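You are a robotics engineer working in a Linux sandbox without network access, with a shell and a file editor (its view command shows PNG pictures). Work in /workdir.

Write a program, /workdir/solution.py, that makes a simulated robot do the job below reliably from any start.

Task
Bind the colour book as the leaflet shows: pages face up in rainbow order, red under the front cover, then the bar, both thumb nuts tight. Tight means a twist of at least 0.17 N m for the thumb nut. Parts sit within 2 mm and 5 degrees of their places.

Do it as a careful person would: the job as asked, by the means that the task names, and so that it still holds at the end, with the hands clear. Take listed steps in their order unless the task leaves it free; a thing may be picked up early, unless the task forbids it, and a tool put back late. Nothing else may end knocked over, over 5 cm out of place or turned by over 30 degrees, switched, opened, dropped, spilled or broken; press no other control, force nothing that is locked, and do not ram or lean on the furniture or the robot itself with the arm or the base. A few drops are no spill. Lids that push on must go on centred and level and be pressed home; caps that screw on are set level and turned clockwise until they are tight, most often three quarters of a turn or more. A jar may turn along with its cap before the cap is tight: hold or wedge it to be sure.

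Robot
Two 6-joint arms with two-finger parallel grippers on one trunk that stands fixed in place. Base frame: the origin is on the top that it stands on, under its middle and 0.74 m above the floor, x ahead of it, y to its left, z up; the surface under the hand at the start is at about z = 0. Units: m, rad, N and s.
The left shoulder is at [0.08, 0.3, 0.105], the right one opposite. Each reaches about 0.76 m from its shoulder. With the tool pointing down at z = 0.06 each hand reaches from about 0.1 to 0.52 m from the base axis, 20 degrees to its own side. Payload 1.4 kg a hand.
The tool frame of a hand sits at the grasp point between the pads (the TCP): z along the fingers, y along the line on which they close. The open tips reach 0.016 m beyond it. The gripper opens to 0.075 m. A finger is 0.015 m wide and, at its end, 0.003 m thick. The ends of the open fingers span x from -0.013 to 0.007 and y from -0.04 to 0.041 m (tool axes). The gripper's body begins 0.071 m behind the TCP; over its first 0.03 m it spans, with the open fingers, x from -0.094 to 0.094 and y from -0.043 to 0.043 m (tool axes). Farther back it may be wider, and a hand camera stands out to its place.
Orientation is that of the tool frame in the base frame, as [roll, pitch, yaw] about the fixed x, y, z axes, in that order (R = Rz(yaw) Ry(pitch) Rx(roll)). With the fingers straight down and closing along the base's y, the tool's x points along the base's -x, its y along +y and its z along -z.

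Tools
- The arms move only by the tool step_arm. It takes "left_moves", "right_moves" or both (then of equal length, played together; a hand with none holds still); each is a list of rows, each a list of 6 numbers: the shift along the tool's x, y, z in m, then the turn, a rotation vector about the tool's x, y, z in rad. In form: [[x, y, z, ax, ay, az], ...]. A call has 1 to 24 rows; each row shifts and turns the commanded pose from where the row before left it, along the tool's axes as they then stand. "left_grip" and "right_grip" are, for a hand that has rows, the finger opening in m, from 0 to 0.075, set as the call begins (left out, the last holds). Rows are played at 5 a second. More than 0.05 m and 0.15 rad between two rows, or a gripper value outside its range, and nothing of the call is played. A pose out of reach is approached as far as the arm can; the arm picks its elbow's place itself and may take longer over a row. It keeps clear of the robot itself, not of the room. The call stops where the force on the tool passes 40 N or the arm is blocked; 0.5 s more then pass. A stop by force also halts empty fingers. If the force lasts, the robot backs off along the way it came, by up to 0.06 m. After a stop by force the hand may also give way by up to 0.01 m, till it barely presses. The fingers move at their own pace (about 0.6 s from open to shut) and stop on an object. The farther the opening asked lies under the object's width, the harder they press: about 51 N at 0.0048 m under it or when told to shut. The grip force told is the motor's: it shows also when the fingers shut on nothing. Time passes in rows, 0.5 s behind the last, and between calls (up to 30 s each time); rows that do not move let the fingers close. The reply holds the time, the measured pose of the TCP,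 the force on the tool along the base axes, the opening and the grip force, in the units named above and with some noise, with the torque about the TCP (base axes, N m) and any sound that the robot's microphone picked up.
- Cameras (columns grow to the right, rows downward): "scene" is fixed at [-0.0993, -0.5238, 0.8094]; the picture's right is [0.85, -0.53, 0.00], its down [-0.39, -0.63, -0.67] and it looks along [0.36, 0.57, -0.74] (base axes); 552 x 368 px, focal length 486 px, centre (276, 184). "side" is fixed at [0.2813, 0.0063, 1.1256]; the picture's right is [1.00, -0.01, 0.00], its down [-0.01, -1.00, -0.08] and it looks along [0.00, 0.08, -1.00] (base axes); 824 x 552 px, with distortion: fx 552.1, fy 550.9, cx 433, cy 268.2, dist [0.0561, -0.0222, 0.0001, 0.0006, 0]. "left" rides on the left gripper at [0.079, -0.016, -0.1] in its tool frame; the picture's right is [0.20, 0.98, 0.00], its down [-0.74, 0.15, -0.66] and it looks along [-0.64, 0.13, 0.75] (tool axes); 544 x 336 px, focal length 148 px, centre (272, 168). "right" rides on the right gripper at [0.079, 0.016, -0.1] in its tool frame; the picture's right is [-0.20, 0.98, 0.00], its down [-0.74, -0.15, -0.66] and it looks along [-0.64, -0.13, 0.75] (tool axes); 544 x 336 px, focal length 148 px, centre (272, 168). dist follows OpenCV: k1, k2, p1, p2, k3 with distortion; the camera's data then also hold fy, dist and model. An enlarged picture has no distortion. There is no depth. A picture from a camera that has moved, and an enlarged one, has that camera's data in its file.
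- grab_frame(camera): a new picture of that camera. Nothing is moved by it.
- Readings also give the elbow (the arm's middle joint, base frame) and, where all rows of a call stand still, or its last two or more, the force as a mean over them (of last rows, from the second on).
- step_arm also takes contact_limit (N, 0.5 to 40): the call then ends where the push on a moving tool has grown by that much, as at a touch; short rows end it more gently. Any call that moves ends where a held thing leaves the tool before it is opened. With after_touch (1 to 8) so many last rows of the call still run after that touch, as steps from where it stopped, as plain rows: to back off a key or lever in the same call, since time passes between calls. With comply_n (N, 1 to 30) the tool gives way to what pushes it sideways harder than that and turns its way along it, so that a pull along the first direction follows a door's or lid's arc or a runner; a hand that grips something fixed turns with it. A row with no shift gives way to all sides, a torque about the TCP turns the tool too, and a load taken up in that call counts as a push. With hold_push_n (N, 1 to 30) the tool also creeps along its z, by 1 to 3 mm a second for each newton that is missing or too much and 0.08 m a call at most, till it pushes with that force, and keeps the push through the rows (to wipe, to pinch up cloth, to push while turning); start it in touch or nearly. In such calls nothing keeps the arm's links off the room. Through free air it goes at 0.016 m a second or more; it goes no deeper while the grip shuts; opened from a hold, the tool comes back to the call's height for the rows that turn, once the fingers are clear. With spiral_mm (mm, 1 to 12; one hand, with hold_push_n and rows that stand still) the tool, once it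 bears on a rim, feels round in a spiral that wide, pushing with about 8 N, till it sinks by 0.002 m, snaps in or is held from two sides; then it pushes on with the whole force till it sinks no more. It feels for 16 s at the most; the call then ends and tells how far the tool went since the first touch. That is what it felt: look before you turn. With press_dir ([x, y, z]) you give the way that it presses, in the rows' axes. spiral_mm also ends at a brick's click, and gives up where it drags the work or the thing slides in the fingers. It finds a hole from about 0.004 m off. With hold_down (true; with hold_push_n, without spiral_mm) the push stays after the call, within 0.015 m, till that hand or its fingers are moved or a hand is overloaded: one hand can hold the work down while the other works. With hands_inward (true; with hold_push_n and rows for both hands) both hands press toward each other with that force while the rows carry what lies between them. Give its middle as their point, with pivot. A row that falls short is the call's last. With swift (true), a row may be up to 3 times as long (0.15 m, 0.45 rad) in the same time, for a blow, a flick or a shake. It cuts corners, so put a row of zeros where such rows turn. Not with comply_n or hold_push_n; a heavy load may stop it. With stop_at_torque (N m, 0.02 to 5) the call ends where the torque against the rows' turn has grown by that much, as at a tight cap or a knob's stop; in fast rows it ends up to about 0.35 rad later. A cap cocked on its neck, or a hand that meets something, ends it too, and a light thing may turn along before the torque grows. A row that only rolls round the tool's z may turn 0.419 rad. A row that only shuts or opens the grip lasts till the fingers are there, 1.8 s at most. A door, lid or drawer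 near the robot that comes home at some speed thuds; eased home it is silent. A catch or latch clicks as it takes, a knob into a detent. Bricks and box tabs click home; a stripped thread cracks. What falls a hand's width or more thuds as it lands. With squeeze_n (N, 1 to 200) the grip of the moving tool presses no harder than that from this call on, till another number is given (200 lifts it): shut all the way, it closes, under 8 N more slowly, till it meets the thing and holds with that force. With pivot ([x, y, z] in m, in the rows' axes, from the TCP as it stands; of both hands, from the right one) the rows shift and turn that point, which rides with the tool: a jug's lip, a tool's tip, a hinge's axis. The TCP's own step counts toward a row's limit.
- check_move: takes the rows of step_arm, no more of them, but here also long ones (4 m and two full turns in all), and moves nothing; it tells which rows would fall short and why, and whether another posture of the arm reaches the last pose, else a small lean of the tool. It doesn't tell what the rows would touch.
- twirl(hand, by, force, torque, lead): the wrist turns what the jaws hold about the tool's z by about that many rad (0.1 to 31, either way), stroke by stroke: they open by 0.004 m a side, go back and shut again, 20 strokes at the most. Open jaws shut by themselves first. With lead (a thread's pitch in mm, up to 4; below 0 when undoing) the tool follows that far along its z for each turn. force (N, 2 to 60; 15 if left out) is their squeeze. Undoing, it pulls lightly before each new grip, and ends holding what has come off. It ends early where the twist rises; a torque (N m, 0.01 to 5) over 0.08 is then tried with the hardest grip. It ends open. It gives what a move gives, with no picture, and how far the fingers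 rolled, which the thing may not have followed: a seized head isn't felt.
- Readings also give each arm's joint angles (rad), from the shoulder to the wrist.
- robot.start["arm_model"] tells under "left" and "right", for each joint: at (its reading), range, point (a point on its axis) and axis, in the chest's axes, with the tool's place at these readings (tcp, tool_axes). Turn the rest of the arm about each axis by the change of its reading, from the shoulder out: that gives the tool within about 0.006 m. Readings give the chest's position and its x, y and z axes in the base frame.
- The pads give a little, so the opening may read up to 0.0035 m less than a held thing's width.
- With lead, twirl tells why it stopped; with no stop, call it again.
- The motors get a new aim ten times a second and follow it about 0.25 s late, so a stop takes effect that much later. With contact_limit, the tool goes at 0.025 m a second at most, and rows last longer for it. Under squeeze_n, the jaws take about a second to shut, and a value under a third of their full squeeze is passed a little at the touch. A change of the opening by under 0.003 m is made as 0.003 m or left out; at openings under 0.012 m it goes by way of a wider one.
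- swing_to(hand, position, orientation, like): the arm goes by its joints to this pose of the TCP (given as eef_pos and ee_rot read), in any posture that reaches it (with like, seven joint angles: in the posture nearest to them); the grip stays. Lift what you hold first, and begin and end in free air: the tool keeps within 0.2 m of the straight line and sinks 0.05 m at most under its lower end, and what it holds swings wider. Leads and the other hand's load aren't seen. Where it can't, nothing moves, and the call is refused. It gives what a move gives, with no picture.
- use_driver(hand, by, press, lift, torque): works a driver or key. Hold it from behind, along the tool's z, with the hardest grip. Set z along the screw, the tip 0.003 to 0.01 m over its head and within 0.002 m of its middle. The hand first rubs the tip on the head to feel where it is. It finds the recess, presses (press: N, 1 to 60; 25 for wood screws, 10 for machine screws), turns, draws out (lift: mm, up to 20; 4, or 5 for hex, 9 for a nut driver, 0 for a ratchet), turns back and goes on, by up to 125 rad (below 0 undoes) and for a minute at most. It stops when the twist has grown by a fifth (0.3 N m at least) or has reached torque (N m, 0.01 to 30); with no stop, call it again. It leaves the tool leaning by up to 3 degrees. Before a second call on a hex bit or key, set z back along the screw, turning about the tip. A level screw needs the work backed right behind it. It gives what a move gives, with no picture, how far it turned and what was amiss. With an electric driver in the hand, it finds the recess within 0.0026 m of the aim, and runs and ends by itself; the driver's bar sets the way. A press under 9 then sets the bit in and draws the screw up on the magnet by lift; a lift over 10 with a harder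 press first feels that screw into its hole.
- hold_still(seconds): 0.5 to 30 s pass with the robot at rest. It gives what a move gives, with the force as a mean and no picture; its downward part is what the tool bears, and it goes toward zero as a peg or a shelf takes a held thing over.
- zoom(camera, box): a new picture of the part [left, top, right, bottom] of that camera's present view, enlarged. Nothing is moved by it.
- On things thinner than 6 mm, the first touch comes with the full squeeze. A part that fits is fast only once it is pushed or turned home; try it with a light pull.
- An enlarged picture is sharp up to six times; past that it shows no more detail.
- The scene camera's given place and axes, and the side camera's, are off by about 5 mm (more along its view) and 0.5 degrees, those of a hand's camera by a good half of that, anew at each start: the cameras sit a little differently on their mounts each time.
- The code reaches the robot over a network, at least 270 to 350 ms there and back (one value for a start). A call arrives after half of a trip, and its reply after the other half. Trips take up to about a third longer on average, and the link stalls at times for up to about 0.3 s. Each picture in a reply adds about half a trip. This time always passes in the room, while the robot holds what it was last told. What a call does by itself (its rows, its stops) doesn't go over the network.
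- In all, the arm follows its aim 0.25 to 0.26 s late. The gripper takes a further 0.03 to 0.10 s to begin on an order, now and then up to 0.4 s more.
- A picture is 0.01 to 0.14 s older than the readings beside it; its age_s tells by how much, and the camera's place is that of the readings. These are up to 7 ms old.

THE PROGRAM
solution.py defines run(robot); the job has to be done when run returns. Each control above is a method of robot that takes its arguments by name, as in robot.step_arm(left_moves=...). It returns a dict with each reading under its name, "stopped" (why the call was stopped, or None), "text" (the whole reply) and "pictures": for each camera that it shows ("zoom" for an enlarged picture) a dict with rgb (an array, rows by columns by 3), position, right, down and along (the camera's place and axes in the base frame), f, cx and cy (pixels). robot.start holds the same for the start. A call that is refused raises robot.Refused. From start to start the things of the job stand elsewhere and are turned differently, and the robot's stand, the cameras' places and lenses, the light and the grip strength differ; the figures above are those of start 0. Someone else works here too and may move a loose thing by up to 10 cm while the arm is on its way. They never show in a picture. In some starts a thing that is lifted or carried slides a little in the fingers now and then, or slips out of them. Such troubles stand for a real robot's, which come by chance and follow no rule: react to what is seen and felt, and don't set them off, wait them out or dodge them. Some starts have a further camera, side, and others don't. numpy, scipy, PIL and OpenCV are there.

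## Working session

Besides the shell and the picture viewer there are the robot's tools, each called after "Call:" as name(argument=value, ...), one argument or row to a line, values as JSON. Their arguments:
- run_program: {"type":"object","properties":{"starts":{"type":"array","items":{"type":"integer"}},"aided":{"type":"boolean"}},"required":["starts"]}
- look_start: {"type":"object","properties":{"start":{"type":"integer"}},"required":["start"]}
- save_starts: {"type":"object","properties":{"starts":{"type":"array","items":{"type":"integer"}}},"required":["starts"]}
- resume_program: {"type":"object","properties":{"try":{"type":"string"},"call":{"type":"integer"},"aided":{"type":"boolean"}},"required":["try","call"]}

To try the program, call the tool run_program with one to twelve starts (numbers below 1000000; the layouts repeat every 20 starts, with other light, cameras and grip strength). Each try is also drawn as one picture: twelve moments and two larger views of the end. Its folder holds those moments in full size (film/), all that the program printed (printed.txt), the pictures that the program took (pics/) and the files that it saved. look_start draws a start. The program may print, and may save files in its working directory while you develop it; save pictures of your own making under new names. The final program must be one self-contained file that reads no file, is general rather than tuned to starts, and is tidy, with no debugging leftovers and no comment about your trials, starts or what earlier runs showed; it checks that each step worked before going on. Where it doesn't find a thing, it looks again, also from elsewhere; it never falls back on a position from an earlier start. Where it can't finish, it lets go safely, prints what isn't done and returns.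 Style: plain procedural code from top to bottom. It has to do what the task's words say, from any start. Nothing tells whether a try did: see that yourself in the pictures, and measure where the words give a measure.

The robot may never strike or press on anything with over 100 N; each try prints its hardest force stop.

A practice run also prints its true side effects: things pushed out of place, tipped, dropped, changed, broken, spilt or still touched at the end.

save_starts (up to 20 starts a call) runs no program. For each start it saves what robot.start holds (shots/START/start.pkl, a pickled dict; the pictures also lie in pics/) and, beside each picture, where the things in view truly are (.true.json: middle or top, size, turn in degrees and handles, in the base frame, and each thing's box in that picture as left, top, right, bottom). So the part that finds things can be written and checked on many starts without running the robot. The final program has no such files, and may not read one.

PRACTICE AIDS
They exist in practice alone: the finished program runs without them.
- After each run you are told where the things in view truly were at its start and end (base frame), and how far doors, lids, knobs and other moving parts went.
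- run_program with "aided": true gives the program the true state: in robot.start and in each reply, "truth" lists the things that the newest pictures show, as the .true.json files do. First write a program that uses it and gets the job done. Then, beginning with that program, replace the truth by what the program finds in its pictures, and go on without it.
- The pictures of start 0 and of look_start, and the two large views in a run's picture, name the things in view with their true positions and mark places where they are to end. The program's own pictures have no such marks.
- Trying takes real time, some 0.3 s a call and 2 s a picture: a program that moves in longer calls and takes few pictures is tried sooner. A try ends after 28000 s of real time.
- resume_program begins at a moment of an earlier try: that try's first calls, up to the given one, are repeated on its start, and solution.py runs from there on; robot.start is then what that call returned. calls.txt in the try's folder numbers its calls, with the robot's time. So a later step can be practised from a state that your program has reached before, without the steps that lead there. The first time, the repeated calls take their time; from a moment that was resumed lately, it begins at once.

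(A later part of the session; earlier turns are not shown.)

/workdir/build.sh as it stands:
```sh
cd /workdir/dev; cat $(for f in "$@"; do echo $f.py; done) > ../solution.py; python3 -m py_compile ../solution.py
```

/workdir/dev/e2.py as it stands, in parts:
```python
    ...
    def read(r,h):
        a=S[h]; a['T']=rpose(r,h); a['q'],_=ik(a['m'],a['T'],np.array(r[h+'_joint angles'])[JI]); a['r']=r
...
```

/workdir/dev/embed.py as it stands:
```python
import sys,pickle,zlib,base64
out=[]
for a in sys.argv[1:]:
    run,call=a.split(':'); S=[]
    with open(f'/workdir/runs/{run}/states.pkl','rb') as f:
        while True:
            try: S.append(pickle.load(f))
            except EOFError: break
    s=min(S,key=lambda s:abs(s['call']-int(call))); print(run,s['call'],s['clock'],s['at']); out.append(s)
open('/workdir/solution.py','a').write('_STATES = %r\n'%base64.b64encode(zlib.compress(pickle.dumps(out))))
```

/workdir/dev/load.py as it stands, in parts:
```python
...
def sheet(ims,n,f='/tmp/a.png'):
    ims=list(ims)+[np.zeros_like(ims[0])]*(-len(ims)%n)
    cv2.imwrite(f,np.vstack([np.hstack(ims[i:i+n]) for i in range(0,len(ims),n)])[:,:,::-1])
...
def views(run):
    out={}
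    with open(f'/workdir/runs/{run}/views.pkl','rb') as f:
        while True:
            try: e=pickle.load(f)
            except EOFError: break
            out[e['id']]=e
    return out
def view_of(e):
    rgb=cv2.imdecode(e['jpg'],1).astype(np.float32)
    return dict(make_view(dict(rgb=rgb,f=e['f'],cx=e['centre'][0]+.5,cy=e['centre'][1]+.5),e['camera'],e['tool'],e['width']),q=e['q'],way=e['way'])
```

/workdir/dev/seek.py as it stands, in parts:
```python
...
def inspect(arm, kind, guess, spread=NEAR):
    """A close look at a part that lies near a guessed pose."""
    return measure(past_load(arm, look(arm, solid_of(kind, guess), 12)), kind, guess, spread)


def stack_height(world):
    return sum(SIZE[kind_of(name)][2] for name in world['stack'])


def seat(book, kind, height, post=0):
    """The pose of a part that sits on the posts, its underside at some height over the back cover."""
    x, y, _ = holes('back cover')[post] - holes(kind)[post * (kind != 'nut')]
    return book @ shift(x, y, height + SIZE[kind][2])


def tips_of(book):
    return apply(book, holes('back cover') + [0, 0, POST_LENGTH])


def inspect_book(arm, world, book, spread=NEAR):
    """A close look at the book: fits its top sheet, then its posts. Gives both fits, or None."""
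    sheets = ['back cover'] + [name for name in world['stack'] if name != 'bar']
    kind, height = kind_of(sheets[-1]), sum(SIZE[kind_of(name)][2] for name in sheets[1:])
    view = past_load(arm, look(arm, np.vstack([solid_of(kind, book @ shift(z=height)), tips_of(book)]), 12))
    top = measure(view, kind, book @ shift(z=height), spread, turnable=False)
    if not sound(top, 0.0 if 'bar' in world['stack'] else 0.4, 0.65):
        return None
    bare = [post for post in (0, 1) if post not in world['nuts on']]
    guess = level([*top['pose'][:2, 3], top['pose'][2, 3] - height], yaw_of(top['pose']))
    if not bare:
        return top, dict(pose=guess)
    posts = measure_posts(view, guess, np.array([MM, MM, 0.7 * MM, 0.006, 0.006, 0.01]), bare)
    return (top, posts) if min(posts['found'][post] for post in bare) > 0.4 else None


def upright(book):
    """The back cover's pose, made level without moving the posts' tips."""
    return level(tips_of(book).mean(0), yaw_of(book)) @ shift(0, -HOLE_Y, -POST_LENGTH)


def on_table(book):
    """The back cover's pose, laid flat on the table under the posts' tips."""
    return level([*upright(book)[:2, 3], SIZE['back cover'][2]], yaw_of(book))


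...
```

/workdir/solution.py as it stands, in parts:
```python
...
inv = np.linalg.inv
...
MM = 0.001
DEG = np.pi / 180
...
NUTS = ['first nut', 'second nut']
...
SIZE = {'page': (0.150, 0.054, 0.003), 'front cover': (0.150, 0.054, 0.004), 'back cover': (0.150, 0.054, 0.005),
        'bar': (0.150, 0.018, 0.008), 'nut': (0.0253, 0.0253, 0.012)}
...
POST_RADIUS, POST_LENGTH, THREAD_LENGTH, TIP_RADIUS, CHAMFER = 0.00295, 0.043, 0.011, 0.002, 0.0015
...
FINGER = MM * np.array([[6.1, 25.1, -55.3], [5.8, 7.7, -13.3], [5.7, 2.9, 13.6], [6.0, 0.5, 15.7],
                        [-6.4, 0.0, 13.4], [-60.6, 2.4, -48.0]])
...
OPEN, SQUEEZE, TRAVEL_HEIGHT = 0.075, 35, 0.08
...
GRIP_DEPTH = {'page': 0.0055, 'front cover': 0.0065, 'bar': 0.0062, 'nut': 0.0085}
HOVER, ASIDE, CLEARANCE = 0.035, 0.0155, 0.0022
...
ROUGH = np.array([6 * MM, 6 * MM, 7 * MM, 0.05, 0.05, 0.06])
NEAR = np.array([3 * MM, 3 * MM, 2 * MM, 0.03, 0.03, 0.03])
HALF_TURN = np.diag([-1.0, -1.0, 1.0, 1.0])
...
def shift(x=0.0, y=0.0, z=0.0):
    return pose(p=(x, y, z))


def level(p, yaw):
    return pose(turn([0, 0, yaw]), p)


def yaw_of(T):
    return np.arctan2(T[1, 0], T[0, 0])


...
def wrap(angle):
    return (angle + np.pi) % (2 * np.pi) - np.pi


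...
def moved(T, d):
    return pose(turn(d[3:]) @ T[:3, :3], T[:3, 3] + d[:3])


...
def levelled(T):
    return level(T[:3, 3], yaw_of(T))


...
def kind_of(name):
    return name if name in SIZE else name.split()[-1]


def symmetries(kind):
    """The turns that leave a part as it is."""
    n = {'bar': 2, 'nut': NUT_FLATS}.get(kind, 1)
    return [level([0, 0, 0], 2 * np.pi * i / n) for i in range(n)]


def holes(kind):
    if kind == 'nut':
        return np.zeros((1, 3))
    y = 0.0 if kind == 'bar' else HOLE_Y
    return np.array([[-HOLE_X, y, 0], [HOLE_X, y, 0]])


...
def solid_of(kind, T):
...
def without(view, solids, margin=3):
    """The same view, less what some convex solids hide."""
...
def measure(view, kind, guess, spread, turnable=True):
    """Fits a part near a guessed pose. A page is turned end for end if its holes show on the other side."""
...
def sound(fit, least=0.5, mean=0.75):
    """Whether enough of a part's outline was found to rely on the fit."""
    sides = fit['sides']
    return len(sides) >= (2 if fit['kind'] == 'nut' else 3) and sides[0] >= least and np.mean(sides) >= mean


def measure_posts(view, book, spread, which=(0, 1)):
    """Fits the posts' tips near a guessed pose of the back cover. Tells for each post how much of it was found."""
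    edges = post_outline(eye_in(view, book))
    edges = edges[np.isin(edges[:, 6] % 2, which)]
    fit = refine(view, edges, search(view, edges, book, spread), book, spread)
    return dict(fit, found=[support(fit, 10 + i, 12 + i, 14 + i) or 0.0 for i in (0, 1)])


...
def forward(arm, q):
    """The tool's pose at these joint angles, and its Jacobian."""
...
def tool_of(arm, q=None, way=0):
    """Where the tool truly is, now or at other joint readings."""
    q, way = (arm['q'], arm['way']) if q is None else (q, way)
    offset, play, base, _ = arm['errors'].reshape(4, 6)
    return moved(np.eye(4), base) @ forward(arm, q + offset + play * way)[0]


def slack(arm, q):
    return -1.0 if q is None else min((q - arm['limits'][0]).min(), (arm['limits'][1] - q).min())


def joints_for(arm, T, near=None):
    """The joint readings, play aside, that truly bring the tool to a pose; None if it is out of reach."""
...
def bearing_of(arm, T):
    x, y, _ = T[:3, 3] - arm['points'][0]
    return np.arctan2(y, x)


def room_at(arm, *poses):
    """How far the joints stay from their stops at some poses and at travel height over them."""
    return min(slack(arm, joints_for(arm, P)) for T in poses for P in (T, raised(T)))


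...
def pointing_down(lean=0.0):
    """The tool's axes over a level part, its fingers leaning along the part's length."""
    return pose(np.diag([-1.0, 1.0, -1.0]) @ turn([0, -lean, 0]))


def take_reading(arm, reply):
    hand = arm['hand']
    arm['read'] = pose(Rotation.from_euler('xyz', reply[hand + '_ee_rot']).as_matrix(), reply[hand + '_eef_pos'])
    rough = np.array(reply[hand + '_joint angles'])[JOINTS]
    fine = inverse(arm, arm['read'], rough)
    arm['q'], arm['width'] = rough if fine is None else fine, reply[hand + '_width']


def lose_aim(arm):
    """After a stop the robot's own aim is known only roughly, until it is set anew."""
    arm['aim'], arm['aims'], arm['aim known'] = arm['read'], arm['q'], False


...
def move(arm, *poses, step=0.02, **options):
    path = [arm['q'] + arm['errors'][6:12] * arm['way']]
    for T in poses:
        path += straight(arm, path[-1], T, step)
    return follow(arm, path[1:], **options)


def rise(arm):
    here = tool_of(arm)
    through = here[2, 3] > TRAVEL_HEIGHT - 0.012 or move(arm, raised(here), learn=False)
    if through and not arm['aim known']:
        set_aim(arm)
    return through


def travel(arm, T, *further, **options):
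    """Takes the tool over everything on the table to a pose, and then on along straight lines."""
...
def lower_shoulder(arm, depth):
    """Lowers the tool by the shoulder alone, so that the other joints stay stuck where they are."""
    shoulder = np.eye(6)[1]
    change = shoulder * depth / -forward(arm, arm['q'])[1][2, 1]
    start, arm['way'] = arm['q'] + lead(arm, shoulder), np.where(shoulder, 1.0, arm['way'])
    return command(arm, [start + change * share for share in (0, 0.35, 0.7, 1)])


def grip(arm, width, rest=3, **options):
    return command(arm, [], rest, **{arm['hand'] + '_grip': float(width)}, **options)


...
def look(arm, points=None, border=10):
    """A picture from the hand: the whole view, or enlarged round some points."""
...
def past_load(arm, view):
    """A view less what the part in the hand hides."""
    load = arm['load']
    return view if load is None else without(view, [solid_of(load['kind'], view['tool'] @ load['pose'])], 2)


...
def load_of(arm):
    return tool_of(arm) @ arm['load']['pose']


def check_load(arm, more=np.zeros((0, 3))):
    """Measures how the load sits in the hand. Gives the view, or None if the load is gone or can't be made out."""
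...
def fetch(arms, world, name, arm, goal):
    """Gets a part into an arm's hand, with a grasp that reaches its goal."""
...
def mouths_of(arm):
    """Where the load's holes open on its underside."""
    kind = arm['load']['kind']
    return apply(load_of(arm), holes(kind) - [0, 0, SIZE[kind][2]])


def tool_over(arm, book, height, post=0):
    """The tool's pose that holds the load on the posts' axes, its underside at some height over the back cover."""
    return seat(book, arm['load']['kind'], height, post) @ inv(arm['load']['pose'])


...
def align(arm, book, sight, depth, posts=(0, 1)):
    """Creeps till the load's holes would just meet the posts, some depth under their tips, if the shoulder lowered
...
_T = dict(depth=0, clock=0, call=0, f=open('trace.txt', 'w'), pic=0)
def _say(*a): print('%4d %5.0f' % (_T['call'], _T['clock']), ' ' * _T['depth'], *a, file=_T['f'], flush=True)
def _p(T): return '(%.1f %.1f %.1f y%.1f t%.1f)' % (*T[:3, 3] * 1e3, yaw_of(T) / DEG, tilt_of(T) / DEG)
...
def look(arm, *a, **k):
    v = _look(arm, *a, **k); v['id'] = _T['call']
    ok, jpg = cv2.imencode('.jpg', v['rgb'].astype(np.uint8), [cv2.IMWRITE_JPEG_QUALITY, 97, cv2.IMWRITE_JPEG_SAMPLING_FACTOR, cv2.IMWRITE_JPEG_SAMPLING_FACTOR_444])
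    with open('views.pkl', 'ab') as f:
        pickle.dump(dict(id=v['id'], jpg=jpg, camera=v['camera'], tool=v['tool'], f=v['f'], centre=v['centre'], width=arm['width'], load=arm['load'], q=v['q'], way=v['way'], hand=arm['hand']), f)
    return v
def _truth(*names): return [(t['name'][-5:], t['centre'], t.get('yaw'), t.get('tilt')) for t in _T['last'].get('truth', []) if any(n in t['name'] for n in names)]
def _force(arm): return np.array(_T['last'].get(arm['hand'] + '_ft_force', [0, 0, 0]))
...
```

```bash
cd /workdir; cut -c1-260 runs/018_start3/trace.txt | sed 's/\[ *[0-9. ]*\] = fit/= fit/'
```

```text
 790  1108  RESUME end 1107.5 ['stopped', 'text', 'clock', 'left_eef_pos', 'left_ee_rot', 'left_ft_force', 'left_ft_torque', 'left_width', 'left_gripper_force', 'left_joint angles', 'left_elbow', 'right_eef_pos', 'right_ee_rot', 'right_ft_force', 'right_ft_tor
 790  1108  left [(342.3 -39.2 60.0 y-120.2 t0.0) 0.8727] [(340.7 56.8 60.0 y-110.9 t0.0) 3.8397]
 790  1108  right [(342.3 -39.2 60.0 y-27.2 t0.0) 3.8397] [(340.7 56.8 60.0 y141.8 t0.0) 0.3491]
 790  1108  > fetch [L R]  first nut R (342.3 -39.2 60.0 y-89.1 t0.0)
 790  1108   > pick R  first nut (0.0 0.0 7.2 y77.1 t0.0)
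 791  1109      set_aim R = None 
 792  1113      travel R (265.0 -175.0 60.2 y167.1 t0.0) = True [-0.3  0.3 -0.9  2.4  3.1 -3.8]
 793  1113      measure v793 nut (265.0 -175.0 18.0 y90.0 t0.0) = fit[nut (264.9 -173.3 17.3 y90.0 t0.4) s[0.97, 0.99] h0.23 hs0.80 c(45 0.98 0.24)] 
 794  1115      move R (264.9 -173.3 24.5 y167.1 t0.0) = True (array([ 1.6, -0.1,  0. ,  2.4, -4.4, -6.3]), array([ 1.1, -2. ,  3.5]))
 796  1120      move R (266.3 -174.0 80.0 y166.8 t0.3) = True (array([-1.3, -1.2, -0.3,  1.6,  2.1, -2. ]), array([-0.7, -0.8, -4.1]))
 797  1120      measure v797 nut (264.9 -175.3 72.6 y89.5 t0.1) = fit[nut (263.4 -175.3 74.5 y90.0 t0.5) s[0.97, 1.0] h1.97 hs1.00 c(41 0.97 0.17)] 
 797  1120      check_load R = v797 (-1.5 -0.4 -5.3 y103.4 t0.5) w23.2 z [62.5] F[0 0 0]
 797  1120   < pick  = True 
 797  1120  < fetch  = True 
 799  1127    travel R (340.9 -38.6 89.3 y-38.2 t0.5) = True [-1.2 -0.7 -0.7 -3.   5.7  2. ]
 800  1127    measure v800 nut (341.0 -40.1 83.3 y-89.0 t0.5) = fit[nut (341.1 -40.1 83.3 y-78.1 t0.3) s[0.97, 0.99] h0.88 hs0.99 c(43 0.99 0.29)] 
 800  1127    check_load R = v800 (-1.6 -0.4 -5.4 y140.0 t0.7) w22.2 z [71.3] F[0 0 0]
 801  1127    measure v801 bar (341.5 8.8 38.0 y-89.1 t0.0) = fit[bar (350.0 11.2 39.9 y-88.1 t1.9) s[0.51, 0.76, 0.96, 0.99] h0.12 hs0.70 c(30 0.61 0.86)] 
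 801  1127  high mouth-hole [-10.5  -3.4  30.4] [('cover', [0.331, 0.01, 0.024], -88.0, 0), ('g bar', [0.349, 0.01, 0.033], -88.0, 0), ('b nut', [0.341, -0.043, 0.077], -14.0, 0), ('b nut', [0.265, -0.245, 0.012], 180.0, 0)]
 802  1130    travel R (350.3 -35.9 91.3 y-48.1 t0.7) = True [-2.   0.9  0.6 -1.5  2.   7.5]
 803  1130    measure v803 nut (349.4 -36.4 86.6 y-87.7 t0.3) = fit[nut (349.5 -36.5 86.6 y-87.7 t0.2) s[0.95, 1.0] h0.81 hs0.99 c(42 0.99 0.28)] 
 803  1130    check_load R = v803 (-1.6 -0.4 -5.3 y139.9 t0.8) w22.2 z [74.6] F[0 0 0]
 804  1130    measure v804 bar (350.0 11.2 39.9 y-88.1 t0.0) = fit[bar (350.0 10.8 40.9 y-88.5 t0.5) s[0.96, 0.99] h0.11 hs0.77 c(31 0.63 0.80)] 
 804  1130  high mouth-hole [-1.8  0.7 33.3] [('cover', [0.331, 0.01, 0.024], -88.0, 0), ('g bar', [0.349, 0.01, 0.033], -88.0, 0), ('b nut', [0.35, -0.039, 0.081], -23.0, 0), ('b nut', [0.265, -0.245, 0.012], 180.0, 0)]
 804  1130    measure_posts v804 (332.0 10.4 7.9 y-88.5 t0.0) [1.  1.  0.3 2.  2.  2. ] [1] = posts[(331.7 10.8 7.9 y-88.6 t0.0) [0.0, 0.89] n[0, 34]] 
 805  1130    measure_posts v805 (332.0 10.4 7.9 y-88.5 t0.0) [1.  1.  0.1 0.  0.  0. ] [1] = posts[(331.6 10.8 7.9 y-88.5 t0.0) [0.0, 0.89] n[0, 39]] 
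 805  1130  offset (-0.5 -18.4 -33.0 y-0.0 t0.0)
 806  1134    move R (349.5 -35.8 70.9 y-48.5 t0.8) = True (array([ 0.4,  1. ,  0.7,  2.2, -6.6,  1.8]), array([-0.4,  1.8,  2.7]))
 807  1134    measure v807 nut (350.9 -36.3 65.8 y-88.5 t0.2) = fit[nut (350.9 -36.4 65.9 y-88.7 t0.2) s[0.9, 0.91] h0.67 hs0.98 c(43 0.98 0.28)] 
 807  1134    check_load R = v807 (-1.7 -0.4 -5.2 y139.7 t0.9) w22.2 z [53.9] F[0 0 0]
 808  1134    measure v808 bar (350.0 10.8 40.9 y-88.5 t0.0) = fit[bar (350.3 10.6 40.9 y-88.6 t0.1) s[0.99, 0.99] h0.00 hs0.00 c(30 0.66 0.75)] 
 808  1134  M [-0.1  0.6  2.9]
 810  1137    measure v810 bar (350.3 10.6 40.9 y-88.6 t0.0) = fit[bar (349.9 11.3 41.2 y-88.6 t0.2) s[0.99, 0.99] h0.00 hs0.00 c(30 0.67 0.77)] 
 810  1137  M [-0.   0.5  3.2]
 812  1139    measure v812 bar (349.9 11.3 41.2 y-88.6 t0.0) = fit[bar (349.7 11.3 41.4 y-88.5 t0.1) s[0.99, 0.99] h0.00 hs0.00 c(30 0.66 0.78)] 
 812  1139  M [-0.   0.5  3. ]
 814  1141    measure v814 bar (349.7 11.3 41.4 y-88.5 t0.0) = fit[bar (349.6 11.6 41.6 y-88.5 t0.1) s[0.99, 0.99] h0.00 hs0.00 c(31 0.66 0.74)] 
 814  1141  M [-0.1  0.6  2.9]
 816  1143    measure v816 bar (349.6 11.6 41.6 y-88.5 t0.0) = fit[bar (349.7 11.2 41.6 y-88.5 t0.1) s[0.99, 0.99] h0.00 hs0.00 c(30 0.67 0.75)] 
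 816  1143  M [-0.   0.6  2.8]
 818  1146    measure v818 bar (349.7 11.2 41.6 y-88.5 t0.0) = fit[bar (349.8 11.1 41.7 y-88.5 t0.1) s[0.99, 0.99] h0.00 hs0.00 c(31 0.67 0.76)] 
 818  1146  M [-0.1  0.6  2.8]
 820  1148    measure v820 bar (349.8 11.1 41.7 y-88.5 t0.0) = fit[bar (349.9 11.1 41.7 y-88.5 t0.1) s[0.99, 0.99] h0.00 hs0.00 c(31 0.67 0.71)] 
 820  1148  M [ 0.7 -0.1  3. ]
 822  1150    measure v822 bar (349.9 11.1 41.7 y-88.5 t0.0) = fit[bar (350.2 11.3 41.8 y-88.4 t0.1) s[0.99, 0.99] h0.00 hs0.00 c(31 0.67 0.71)] 
 822  1150  M [ 0.6 -0.   2.8]
 824  1153    lower_shoulder R 0.0040 = True z [52.6] F[-3.3 -2.5  0.7]
 825  1153    measure v825 nut (351.0 -36.2 64.1 y-88.4 t0.7) = fit[nut (351.0 -36.3 64.2 y-88.6 t0.7) s[0.97, 0.99] h0.67 hs0.98 c(43 0.99 0.28)] 
 825  1153    check_load R = v825 (-1.8 -0.4 -5.1 y139.5 t0.9) w22.2 z [52.2] F[0 0 0]
 826  1153    measure v826 bar (349.7 11.8 41.8 y-88.4 t0.0) = fit[bar (349.7 11.3 41.8 y-88.3 t0.1) s[0.99, 0.99] h0.00 hs0.00 c(31 0.67 0.72)] 
 826  1153  down mouth-hole [-0.   0.3 10.5] [('cover', [0.331, 0.01, 0.024], -88.0, 0), ('g bar', [0.349, 0.01, 0.033], -88.0, 0), ('b nut', [0.352, -0.039, 0.058], -24.0, 0), ('b nut', [0.265, -0.245, 0.012], 180.0, 0)]
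 827  1153    measure v827 bar (350.2 11.3 41.8 y-88.4 t0.0) = fit[bar (349.8 11.3 41.8 y-88.4 t0.1) s[0.99, 0.99] h0.00 hs0.00 c(30 0.67 0.68)] 
 827  1153  M [ 0.4 -0.2  0.4]
 828  1157    lower_shoulder R 0.0030 = True z [51.] F[-2.8 -3.8  0.4]
 829  1157    measure v829 nut (350.8 -36.5 62.8 y-88.6 t0.8) = fit[nut (350.8 -36.5 62.7 y-88.5 t0.8) s[0.97, 0.99] h0.61 hs0.98 c(42 0.98 0.29)] 
 829  1157    check_load R = v829 (-1.7 -0.4 -5.2 y139.6 t0.9) w22.2 z [50.7] F[0 0 0]
 830  1157    measure v830 bar (349.4 11.8 41.8 y-88.4 t0.0) = fit[bar (354.2 5.2 40.5 y-88.4 t0.4) s[0.98, 0.99] h0.00 hs0.25 c(31 0.62 0.66)] 
 830  1157  down mouth-hole [-4.7  6.1 10.6] [('cover', [0.331, 0.01, 0.024], -88.0, 0), ('g bar', [0.349, 0.01, 0.033], -88.0, 0), ('b nut', [0.352, -0.039, 0.057], -24.0, 0), ('b nut', [0.265, -0.245, 0.012], 180.0, 0)]
 831  1157    measure v831 bar (349.8 11.3 41.8 y-88.4 t0.0) = fit[bar (349.6 11.2 41.8 y-88.3 t0.1) s[0.99, 0.99] h0.00 hs0.00 c(31 0.68 0.71)] 
 831  1157  M [ 0.2 -0.3 -1.1]
 832  1161    lower_shoulder R 0.0040 = True z [49.3] F[-0.9 -1.5  0.8]
 833  1161    measure v833 nut (350.7 -36.4 61.4 y-88.5 t1.0) = fit[nut (350.7 -36.5 61.4 y-88.6 t1.0) s[0.91, 0.96] h0.56 hs0.97 c(42 0.99 0.26)] 
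 833  1161    check_load R = v833 (-1.7 -0.3 -5.2 y139.5 t0.9) w22.2 z [49.4] F[0 0 0]
 834  1161    measure v834 bar (349.2 11.6 41.8 y-88.3 t0.0) = fit[bar (354.1 5.5 40.2 y-88.4 t0.5) s[0.98, 0.99] h0.00 hs0.46 c(32 0.63 0.66)] 
 834  1161  down mouth-hole [-4.8  5.8  9.6] [('cover', [0.331, 0.01, 0.024], -88.0, 0), ('g bar', [0.349, 0.01, 0.033], -88.0, 0), ('b nut', [0.352, -0.04, 0.055], -24.0, 1), ('b nut', [0.265, -0.245, 0.012], 180.0, 0)]
 835  1161    measure v835 bar (349.6 11.2 41.8 y-88.3 t0.0) = fit[bar (349.6 11.4 41.8 y-88.3 t0.0) s[0.99] h0.00 hs0.00 c(31 0.68 0.65)] 
 835  1161  M [ 0.  -0.6 -2.4]
 836  1166    move R (349.6 -35.1 66.1 y-59.6 t0.9) (349.9 -34.9 65.6 y-71.0 t0.9) (350.3 -34.8 65.1 y-82.5 t0.9) (350.6 -34.8 64.6 y-94.0 t0.9) = True (array([-1.1,  0.6,  1.1,  3.8, -1.9,  4.1]), array([-9.4, -9.1, -3.5]))
 837  1166    measure v837 nut (349.4 -36.4 60.5 y-134.2 t0.9) = fit[nut (349.4 -36.4 60.5 y-134.1 t0.9) s[0.97, 0.99] h1.01 hs0.99 c(42 0.98 0.18)] 
 837  1166    check_load R = v837 (-1.7 -0.4 -5.2 y139.6 t0.9) w22.2 z [48.5] F[0 0 0]
 838  1166    measure v838 bar (349.2 11.9 41.8 y-88.3 t0.0) = fit[bar (347.4 8.9 41.5 y-88.9 t2.4) s[0.97, 0.99] h0.00 hs0.65 c(31 0.63 0.81)] 
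 838  1166  turned mouth-hole [0.9 2.6 5. ] [('cover', [0.331, 0.01, 0.024], -88.0, 0), ('g bar', [0.349, 0.01, 0.033], -88.0, 0), ('b nut', [0.35, -0.038, 0.055], -70.0, 1), ('b nut', [0.265, -0.245, 0.012], 180.0, 0)]
 839  1166    measure v839 bar (349.6 11.4 41.8 y-88.3 t0.0) = fit[bar (347.5 9.7 41.2 y-88.4 t0.2) s[0.97, 0.99] h0.00 hs0.31 c(29 0.64 0.77)] 
 839  1166  M [ 0.9  1.3 -2.7]
 839  1166   [ -8.1  25.  -27.4  16.3 -11.4  17.3]
 840  1170    move R (349.6 -34.8 65.2 y-105.2 t1.0) (350.0 -34.9 64.7 y-116.7 t1.0) (350.3 -35.0 64.2 y-128.1 t1.0) (350.5 -35.3 63.7 y-139.6 t1.0) = True (array([ 0.4,  1.2,  0.9,  5.9, -5.2,  4.4]), array([-1.3, -0.4,  2.4]))
 841  1170    measure v841 nut (349.7 -35.1 59.1 y-179.7 t1.0) = fit[nut (349.7 -35.1 59.1 y-179.7 t1.1) s[0.9, 0.99] h0.23 hs0.93 c(42 0.99 0.21)] 
 841  1170    check_load R = v841 (-1.7 -0.4 -5.2 y139.6 t0.8) w22.2 z [47.1] F[0 0 0]
 842  1170    measure v842 bar (347.1 10.2 41.2 y-88.4 t0.0) = fit[bar (348.7 11.7 37.0 y-88.0 t1.1) s[0.66, 0.74, 0.96, 0.98] h0.26 hs0.55 c(30 0.63 0.89)] 
 842  1170  turned mouth-hole [-0.8  1.4 10.7] [('cover', [0.331, 0.01, 0.024], -88.0, 0), ('g bar', [0.349, 0.01, 0.033], -88.0, 0), ('b nut', [0.35, -0.037, 0.053], -115.0, 1), ('b nut', [0.265, -0.245, 0.012], 180.0, 0)]
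 843  1170    measure v843 bar (347.5 9.7 41.2 y-88.4 t0.0) = fit[bar (347.7 11.5 39.2 y-88.7 t0.9) s[0.44, 0.66, 0.74, 0.96] h0.22 hs0.80 c(30 0.62 0.87)] 
 843  1170  M [ 1.2  1.1 -2.1]
 843  1170   [-8.1 21.3  9.9 -8.8 18.4 17.3]
 844  1175    move R (350.9 -34.1 63.9 y-150.8 t1.4) (351.1 -34.4 63.4 y-162.3 t1.4) (351.1 -34.7 62.9 y-173.7 t1.4) (351.1 -35.0 62.4 y174.8 t1.4) = True (array([  1.3,  -2.8,  -0.8, -10.3,  -2.7,   5.5]), array([8.2, 6.1, 3.5]))
 845  1175    measure v845 nut (350.6 -37.9 56.3 y134.8 t0.7) = fit[nut (350.6 -37.8 56.4 y134.5 t0.2) s[0.98, 0.99] h0.20 hs0.76 c(41 0.99 0.20)] 
 845  1175    check_load R = v845 (-1.7 -0.3 -5.2 y139.3 t1.3) w22.2 z [44.4] F[0 0 0]
 846  1175    measure v846 bar (347.3 11.9 39.2 y-88.7 t0.0) = fit[bar (353.9 9.7 38.5 y-94.1 t1.2) s[0.86, 0.94, 0.98, 0.99] h0.30 hs0.64 c(30 0.63 0.82)] 
 846  1175  turned mouth-hole [0.1 0.5 6.5] [('cover', [0.336, 0.009, 0.024], -94.0, 0), ('g bar', [0.354, 0.008, 0.034], -94.0, 0), ('b nut', [0.351, -0.04, 0.05], -161.0, 0), ('b nut', [0.265, -0.245, 0.012], 180.0, 0)]
 847  1175    measure v847 bar (347.7 11.5 39.2 y-88.7 t0.0) = fit[bar (347.9 10.5 39.0 y-89.6 t0.1) s[0.13, 0.25, 0.28, 0.55] h0.04 hs0.32 c(31 0.65 0.84)] 
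 847  1175  M [ 2.8 -0.6 -4.6]
 847  1175   [ -4.6 -21.6  11.8 -16.6   5.7  21.7]
 848  1180    move R (352.3 -37.9 61.1 y163.6 t1.3) (352.2 -38.2 60.6 y152.2 t1.3) (352.0 -38.5 60.1 y140.7 t1.3) (351.8 -38.8 59.6 y129.3 t1.3) = True (array([-0.2, -0.8,  1.5,  0.6, -0.7, -1.2]), array([6.4, 5. , 3.2]))
 849  1180    measure v849 nut (350.8 -38.2 56.0 y88.5 t0.4) = fit[nut (350.8 -38.2 56.1 y88.4 t0.5) s[0.98, 0.99] h0.21 hs0.90 c(44 0.99 0.24)] 
 849  1180    check_load R = v849 (-1.7 -0.3 -5.1 y139.2 t1.7) w22.2 z [44.1] F[0 0 0]
 850  1180    measure v850 bar (347.4 10.9 39.0 y-89.6 t0.0) = fit[bar (354.5 10.0 37.6 y-94.4 t1.2) s[0.99, 0.99] h0.36 hs0.71 c(29 0.60 0.98)] 
 850  1180  turned mouth-hole [ 0.  -0.2  7. ] [('cover', [0.337, 0.01, 0.024], -95.0, 0), ('g bar', [0.354, 0.008, 0.034], -95.0, 0), ('b nut', [0.351, -0.04, 0.049], 153.0, 0), ('b nut', [0.265, -0.245, 0.012], 180.0, 0)]
 851  1180    measure v851 bar (347.9 10.5 39.0 y-89.6 t0.0) = fit[bar (351.5 11.7 39.7 y-90.4 t0.4) s[0.15, 0.29] h-0.13 hs0.36 c(29 0.61 0.93)] 
 851  1180  M [ 0.1 -2.2 -5.6]
 851  1180   [ -5.5 -16.8  13.3 -17.8  15.2  14.4]
 852  1184    move R (352.0 -39.2 64.2 y129.2 t1.4) = True (array([-2. , -0.4, -2.5, -2.5,  7.6,  3. ]), array([-6.5, -4.4, -6.2]))
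 853  1184    measure v853 nut (348.8 -38.5 56.5 y88.5 t0.5) = fit[nut (348.8 -38.5 56.5 y88.5 t0.5) s[0.98, 0.99] h0.18 hs0.88 c(43 0.98 0.23)] 
 853  1184    check_load R = v853 (-1.7 -0.3 -5.1 y139.1 t1.7) w22.2 z [44.5] F[0 0 0]
 854  1184    measure v854 bar (351.1 12.1 39.7 y-90.4 t0.0) = fit[bar (352.3 9.5 37.9 y-94.5 t1.0) s[0.98, 0.99] h0.36 hs0.82 c(29 0.61 0.93)] 
 854  1184  pulled mouth-hole [ 0.1 -0.2  7. ] [('cover', [0.336, 0.008, 0.024], -95.0, 0), ('g bar', [0.353, 0.007, 0.034], -95.0, 0), ('b nut', [0.35, -0.041, 0.05], 153.0, 0), ('b nut', [0.265, -0.245, 0.012], 180.0, 0)]
 855  1184    measure v855 bar (351.5 11.7 39.7 y-90.4 t0.0) = fit[bar (352.1 9.3 38.9 y-94.1 t1.0) s[0.98, 0.99] h0.36 hs0.84 c(29 0.61 0.86)] 
 855  1184  M [ 0.3 -0.5 -4.3]
 857  1187  [('cover', [0.336, 0.008, 0.024], -95.0, 0), ('g bar', [0.353, 0.007, 0.033], -95.0, 0), ('b nut', [0.35, -0.041, 0.049], 153.0, 0), ('b nut', [0.265, -0.245, 0.012], 180.0, 0)]
 858  1189    move R (350.5 -39.7 80.0 y129.3 t1.2) = True (array([-0.5, -0.2, -2. , -4.9,  8.2,  0. ]), array([-1.4,  0.6, -5.4]))
 859  1189  [('cover', [0.336, 0.008, 0.024], -95.0, 0), ('g bar', [0.353, 0.007, 0.033], -95.0, 0), ('b nut', [0.35, -0.041, 0.049], 153.0, 0), ('b nut', [0.265, -0.245, 0.012], 180.0, 0)]
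```

```bash
cd /workdir; cat > /tmp/t1.py <<'E'
exec(open('/workdir/dev/load.py').read())
V=views('018_start3')
sheet([view_of(V[i])['rgb'].clip(0,255).astype(np.uint8) for i in (801,804,808,825,842,846,850,857,859)],3)
E
python3 /tmp/t1.py; ls runs/018_start3/pics | grep -v -e left -e right | tail -70 | head -30
```

```text
865_zoom.json
865_zoom.png
867_zoom.json
867_zoom.png
869_zoom.json
869_zoom.png
871_zoom.json
871_zoom.png
873_zoom.json
873_zoom.png
875_zoom.json
875_zoom.png
877_zoom.json
877_zoom.png
879_zoom.json
879_zoom.png
880_zoom.json
880_zoom.png
882_zoom.json
882_zoom.png
883_zoom.json
883_zoom.png
884_zoom.json
884_zoom.png
886_zoom.json
886_zoom.png
887_zoom.json
887_zoom.png
888_zoom.json
888_zoom.png
```

View /tmp/a.png

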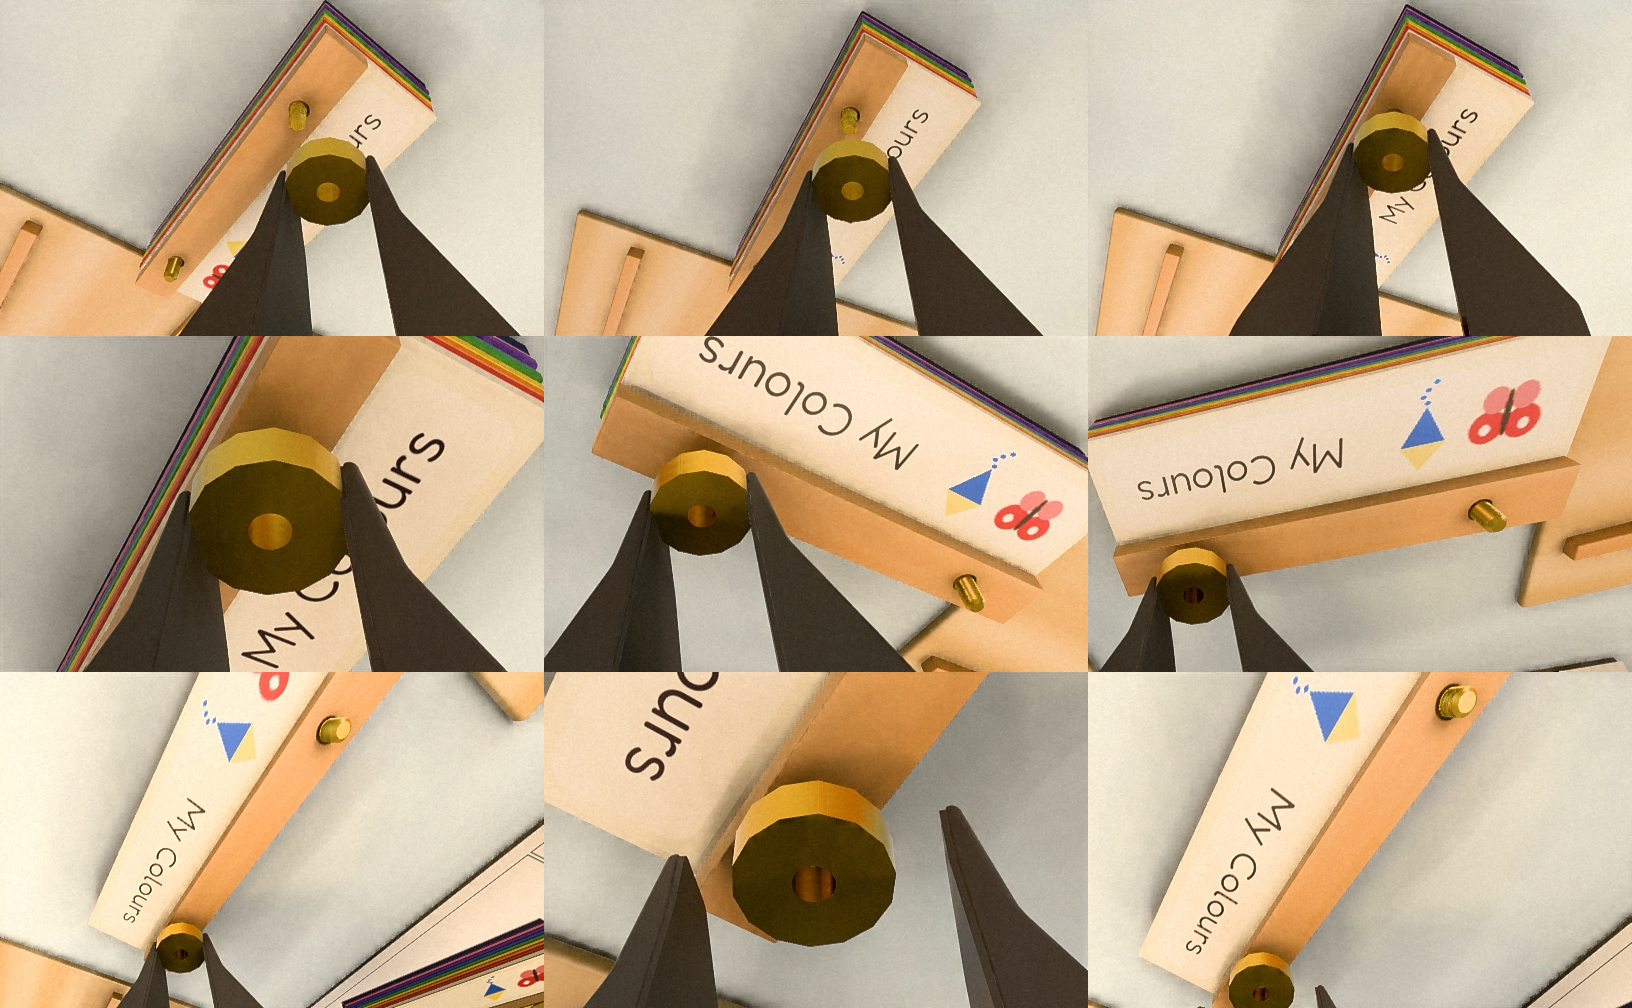

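```bash
cd /workdir; python3 - <<'E'
p='dev/seek.py'; s=open(p).read()
old=s[s.index("def inspect_book("):s.index("def upright(")]
new='''def top_of(world):
    """The kind of the book's top layer, and its pose on the back cover."""
    kind = kind_of(world['stack'][-1]) if world['stack'] else 'back cover'
    return kind, seat(np.eye(4), kind, stack_height(world) - SIZE[kind][2])


def measure_top(arm, world, book, spread):
    """A close look at the book's top layer, past the nuts that are on it."""
    kind, top = top_of(world)
    view = past_load(arm, look(arm, np.vstack([solid_of(kind, book @ top), tips_of(book)]), 12))
    nuts = [solid_of('nut', seat(book, 'nut', stack_height(world) + 0.004, post)) for post in world['nuts on']]
    return measure(without(view, nuts), kind, book @ top, spread, turnable=False)


def inspect_book(arm, world, book, spread=NEAR):
    """A close look at the book: fits its top layer, then its bare posts. Gives both fits, or None."""
    top = measure_top(arm, world, book, spread)
    if not sound(top, 0.4, 0.65):
        return None
    bare = [post for post in (0, 1) if post not in world['nuts on']]
    guess = levelled(top['pose']) @ inv(top_of(world)[1])
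    if not bare:
        return top, dict(pose=guess)
    posts = measure_posts(top['view'], guess, np.array([MM, MM, 0.7 * MM, 0.006, 0.006, 0.01]), bare)
    return (top, posts) if min(posts['found'][post] for post in bare) > 0.4 else None


'''
s=s.replace(old,new); open(p,'w').write(s)
E
cat > dev/n1.py <<'E'


def stroke_of(arm, nut):
    """The widest range of headings through which the arm can turn a nut, in clockwise order."""
    best, run = [], []
    for heading in bearing_of(arm, nut) + np.arange(110, -111, -5) * DEG:
        run = run + [heading] if slack(arm, joints_for(arm, over_nut(nut, heading))) > 0.1 else []
        best = max(best, run, key=len)
    return best


def over_nut(nut, heading):
    return level(nut[:3, 3], heading) @ shift(z=FINGER[:, 2].max() - GRIP_DEPTH['nut']) @ pointing_down()


def clear_heading(arm, book, post):
    """The heading at which the hand's camera best sees the bar past the fingers."""
    nut = seat(book, 'nut', POST_LENGTH, post)
    to_other = yaw_of(book) + np.pi * post
    headings = [heading for heading in stroke_of(arm, nut) if room_at(arm, over_nut(nut, heading)) > 0.1]
    return min(headings, key=lambda heading: abs(np.cos(heading - to_other) + 0.3) - 0.1 * np.sin(heading - yaw_of(book)))


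def twist(arm, centre, angle, sink=0.0, n=None, **options):
    tool, poses = tool_of(arm), []
    n = n or int(abs(angle) / 0.25) + 1
    for i in range(1, n + 1):
        poses.append(shift(*centre) @ level([0, 0, -sink * i / n], angle * i / n) @ shift(*-centre) @ tool)
    return move(arm, *poses, learn=False, **options)


_LOG = []
_command = command
def command(arm, *a, **k):
    r = _command(arm, *a, **k); h = arm['hand']
    if arm['aim known']:
        _LOG.append((arm['q'], arm['aims'], forward(arm, arm['q'])[1], _T['last'][h + '_ft_force'], _T['last'][h + '_ft_torque'], _T['call'])); pickle.dump(_LOG, open('log.pkl', 'wb'))
    return r


def experiment(arms, world):
    name, post = NUTS[0], 1
    nut = seat(world['book'], 'nut', POST_LENGTH, post)
    arm = max(arms, key=lambda arm: len(stroke_of(arm, nut)))
    if not fetch(arms, world, name, arm, nut):
        return
    load, book = arm['load'], world['book']
    heading = clear_heading(arm, book, post)
    _say('heading', heading / DEG)
    load['pose'] = min((load['pose'] @ end for end in symmetries('nut')), key=lambda held: abs(wrap(yaw_of(nut @ inv(held) @ HALF_TURN) - heading)))
    tr = lambda tag: _say(tag, _truth('nut', 'bar'), np.array(_T['last'].get(arm['hand'] + '_ft_torque', [0, 0, 0])) * 100)
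    for _ in range(2):
        travel(arm, tool_over(arm, book, POST_LENGTH + 0.026, post))
        check_load(arm)
        top, posts = inspect_book(arm, world, book, ROUGH)
        book = posts['pose']
        tr('high')
    book = measure_posts(past_load(arm, look(arm, tips_of(book)[[post]])), book, np.array([MM, MM, 0, 0, 0, 0]), [post])['pose']
    offset = inv(top['pose']) @ book
    _say('offset', _p(offset))
    def sight(arm, book):
        fit = measure_top(arm, world, book, NEAR * 0.4)
        book = fit['pose'] @ offset
        _say('M', (mouths_of(arm)[0] - tips_of(book)[post]) * 1e3)
        return book
    move(arm, tool_over(arm, upright(book), POST_LENGTH + CLEARANCE + 0.5 * MM, post), step=0.006)
    check_load(arm)
    book = align(arm, book, sight, 0, (post,))
    tr('aligned')
    lower_shoulder(arm, 0.011)
    check_load(arm); book = sight(arm, book); tr('down')
    if mouths_of(arm)[0, 2] > tips_of(book)[post, 2] - 0.0025:
        return
    headings = stroke_of(arm, nut)
    now = headings[-1] + (yaw_of(tool_of(arm) @ HALF_TURN) - headings[-1]) % (2 * np.pi)
    twist(arm, mouths_of(arm)[0], headings[-1] - now, 0.002)
    world['nuts on'].append(post)
    gap_ = 0.005
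    total = now - headings[-1]
    def regrip(first=None):
        nut = load_of(arm)
        arm['load'] = None
        grip(arm, 0.05)
        move(arm, shift(z=0.006) @ tool_of(arm), *[shift(z=0.014) @ over_nut(nut, h) for h in np.linspace(headings[-1], heading, 3)[1:]])
        book = world['book'] = moved(world['book'], np.r_[(nut[:2, 3] - tips_of(world['book'])[post, :2]), 0, 0, 0, 0])
        top, posts = inspect_book(arm, world, book, ROUGH * [1, 1, 0.5, 0.5, 0.5, 3])
        world['book'] = on_table(posts['pose'])
        fit = inspect(arm, 'nut', levelled(nut), NEAR)
        rel = (inv(top['pose']) @ fit['pose'])[:3, 3] - holes('bar')[post] - [0, 0, 0.012]
        _say('GAP', rel * 1e3, 'total', total); tr('look')
        nut = levelled(fit['pose'])
        first = headings[0] if first is None else first
        move(arm, *[shift(z=dz) @ over_nut(nut, h) for h, dz in zip(np.linspace(heading, first, 4)[1:], (0.012, 0.008, 0))])
        grip(arm, 0, 5, squeeze_n=SQUEEZE)
        arm['load'] = dict(kind='nut', pose=inv(tool_of(arm)) @ nut)
        check_load(arm)
        return rel[2]
    for stroke in range(16):
        gap_ = regrip()
        if gap_ < 0.0013:
            break
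        angle = headings[0] - headings[-1]
        twist(arm, mouths_of(arm)[0], -angle, 0.001); total += angle
        tr('stroke')
    seated = False
    for stroke in range(8):
        regrip(heading + 0.9)
        for i in range(6):
            twist(arm, mouths_of(arm)[0], -0.3, 0.0005, 2); total += 0.3
            _say('lag', (arm['aims'] - arm['q']) * 1e3, _force(arm)); tr('step')
            check_load(arm)
            book = moved(world['book'], np.r_[(mouths_of(arm)[0, :2] - tips_of(world['book'])[post, :2]), 0, 0, 0, 0])
            bar = [t for t in _T['last']['truth'] if 'bar' in t['name']][0]
            if stroke + i and abs(bar['yaw'] - before) > 5:
                seated = True
                break
            before = bar['yaw']
        if seated:
            break
    _say('SEATED', seated, total)
    look(arm); tr('seated')
    for push, torque in ((10, 0.2), (15, 0.3), (30, 0.5)):
        r = arm['robot'].step_arm(right_moves=[[0] * 6] * 6 + [[0, 0, 0, 0, 0, 0.03]] * 10 + [[0] * 6] * 2, hold_push_n=push, stop_at_torque=torque)
        _say(r['text']); take_reading(arm, r); lose_aim(arm)
        check_load(arm); tr('pushed')
    grip(arm, 0.05)
    arm['load'] = None
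    rise(arm)
    look(arm, tips_of(book))
    tr('end')
E
sh build.sh const geo vis det arm seek hand n1 trace; python3 - <<'E'
s=open('/workdir/solution.py').read()
E
python3 dev/embed.py 017_start3:790 017_start11:585
```

```text
017_start3 790 1107.5 end
017_start11 585 849.4 end
```

Call:
resume_program(
  try="017_start3",
  call=790,
  aided=true,
)

```text
start 3: the program ran to its end; ended at 1519 s after 202 calls; force stops 0; side effects: cb bar is still touched; picture: runs/019_start3/film.png
truly, at the start (base frame, m): back cover middle [0.337, 0.001, 0.024], turned -90.0 degrees; pink page middle [0.354, 0.223, 0.016], turned 1.0 degrees; purple page middle [0.39, -0.411, 0.016], turned 0.0 degrees; blue page middle [0.39, -0.159, 0.016], turned 0.0 degrees; green page middle [0.349, 0.391, 0.016], turned 1.0 degrees; yellow page middle [0.356, 0.139, 0.016], turned 1.0 degrees; orange page middle [0.39, -0.327, 0.016], turned 0.0 degrees; red page middle [0.351, 0.307, 0.016], turned 1.0 degrees; front cover middle [0.39, -0.243, 0.016], turned 0.0 degrees; binding bar middle [0.229, 0.212, 0.01], turned -89.0 degrees; thumb nut middle [0.265, -0.175, 0.012], turned 180.0 degrees; thumb nut middle [0.265, -0.245, 0.012], turned 180.0 degrees; right page board middle [0.35, -0.285, 0.007], turned -90.0 degrees; left page board middle [0.313, 0.264, 0.007], turned -89.0 degrees; blue t-shirt middle [0.611, 0.389, 0.036], its own corners (two of the hem, then the upper outer ends) [[0.532, 0.385, 0.005], [0.604, 0.393, 0.005], [0.66, 0.291, 0.005], [0.556, 0.466, 0.005]], the middle of its top edge [0.695, 0.367, 0.009], 21% lying open; washing basket middle [0.608, 0.38, 0.03], turned -90.0 degrees
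truly, at the end (base frame, m): back cover middle [0.386, 0.019, 0.024], turned -158.0 degrees; pink page middle [0.387, 0.02, 0.006], turned -158.0 degrees; purple page middle [0.386, 0.02, 0.009], turned -158.0 degrees; blue page middle [0.387, 0.019, 0.012], turned -158.0 degrees; green page middle [0.387, 0.019, 0.015], turned -158.0 degrees; yellow page middle [0.387, 0.019, 0.018], turned -157.0 degrees; orange page middle [0.387, 0.019, 0.021], turned -157.0 degrees; red page middle [0.387, 0.019, 0.024], turned -157.0 degrees; front cover middle [0.387, 0.019, 0.028], turned -157.0 degrees; binding bar middle [0.394, 0.003, 0.034], turned -157.0 degrees; thumb nut middle [0.349, -0.016, 0.043], turned 93.0 degrees; thumb nut middle [0.265, -0.245, 0.012], turned 180.0 degrees; left page board middle [0.313, 0.264, 0.007], turned -89.0 degrees; colour book leaflet middle [0.592, -0.047, 0.133], turned -91.0 degrees; right page board middle [0.35, -0.285, 0.007], turned -90.0 degrees; blue t-shirt middle [0.611, 0.389, 0.036], its own corners (two of the hem, then the upper outer ends) [[0.532, 0.385, 0.005], [0.604, 0.393, 0.005], [0.66, 0.291, 0.005], [0.556, 0.466, 0.005]], the middle of its top edge [0.695, 0.367, 0.009], 21% lying open
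```

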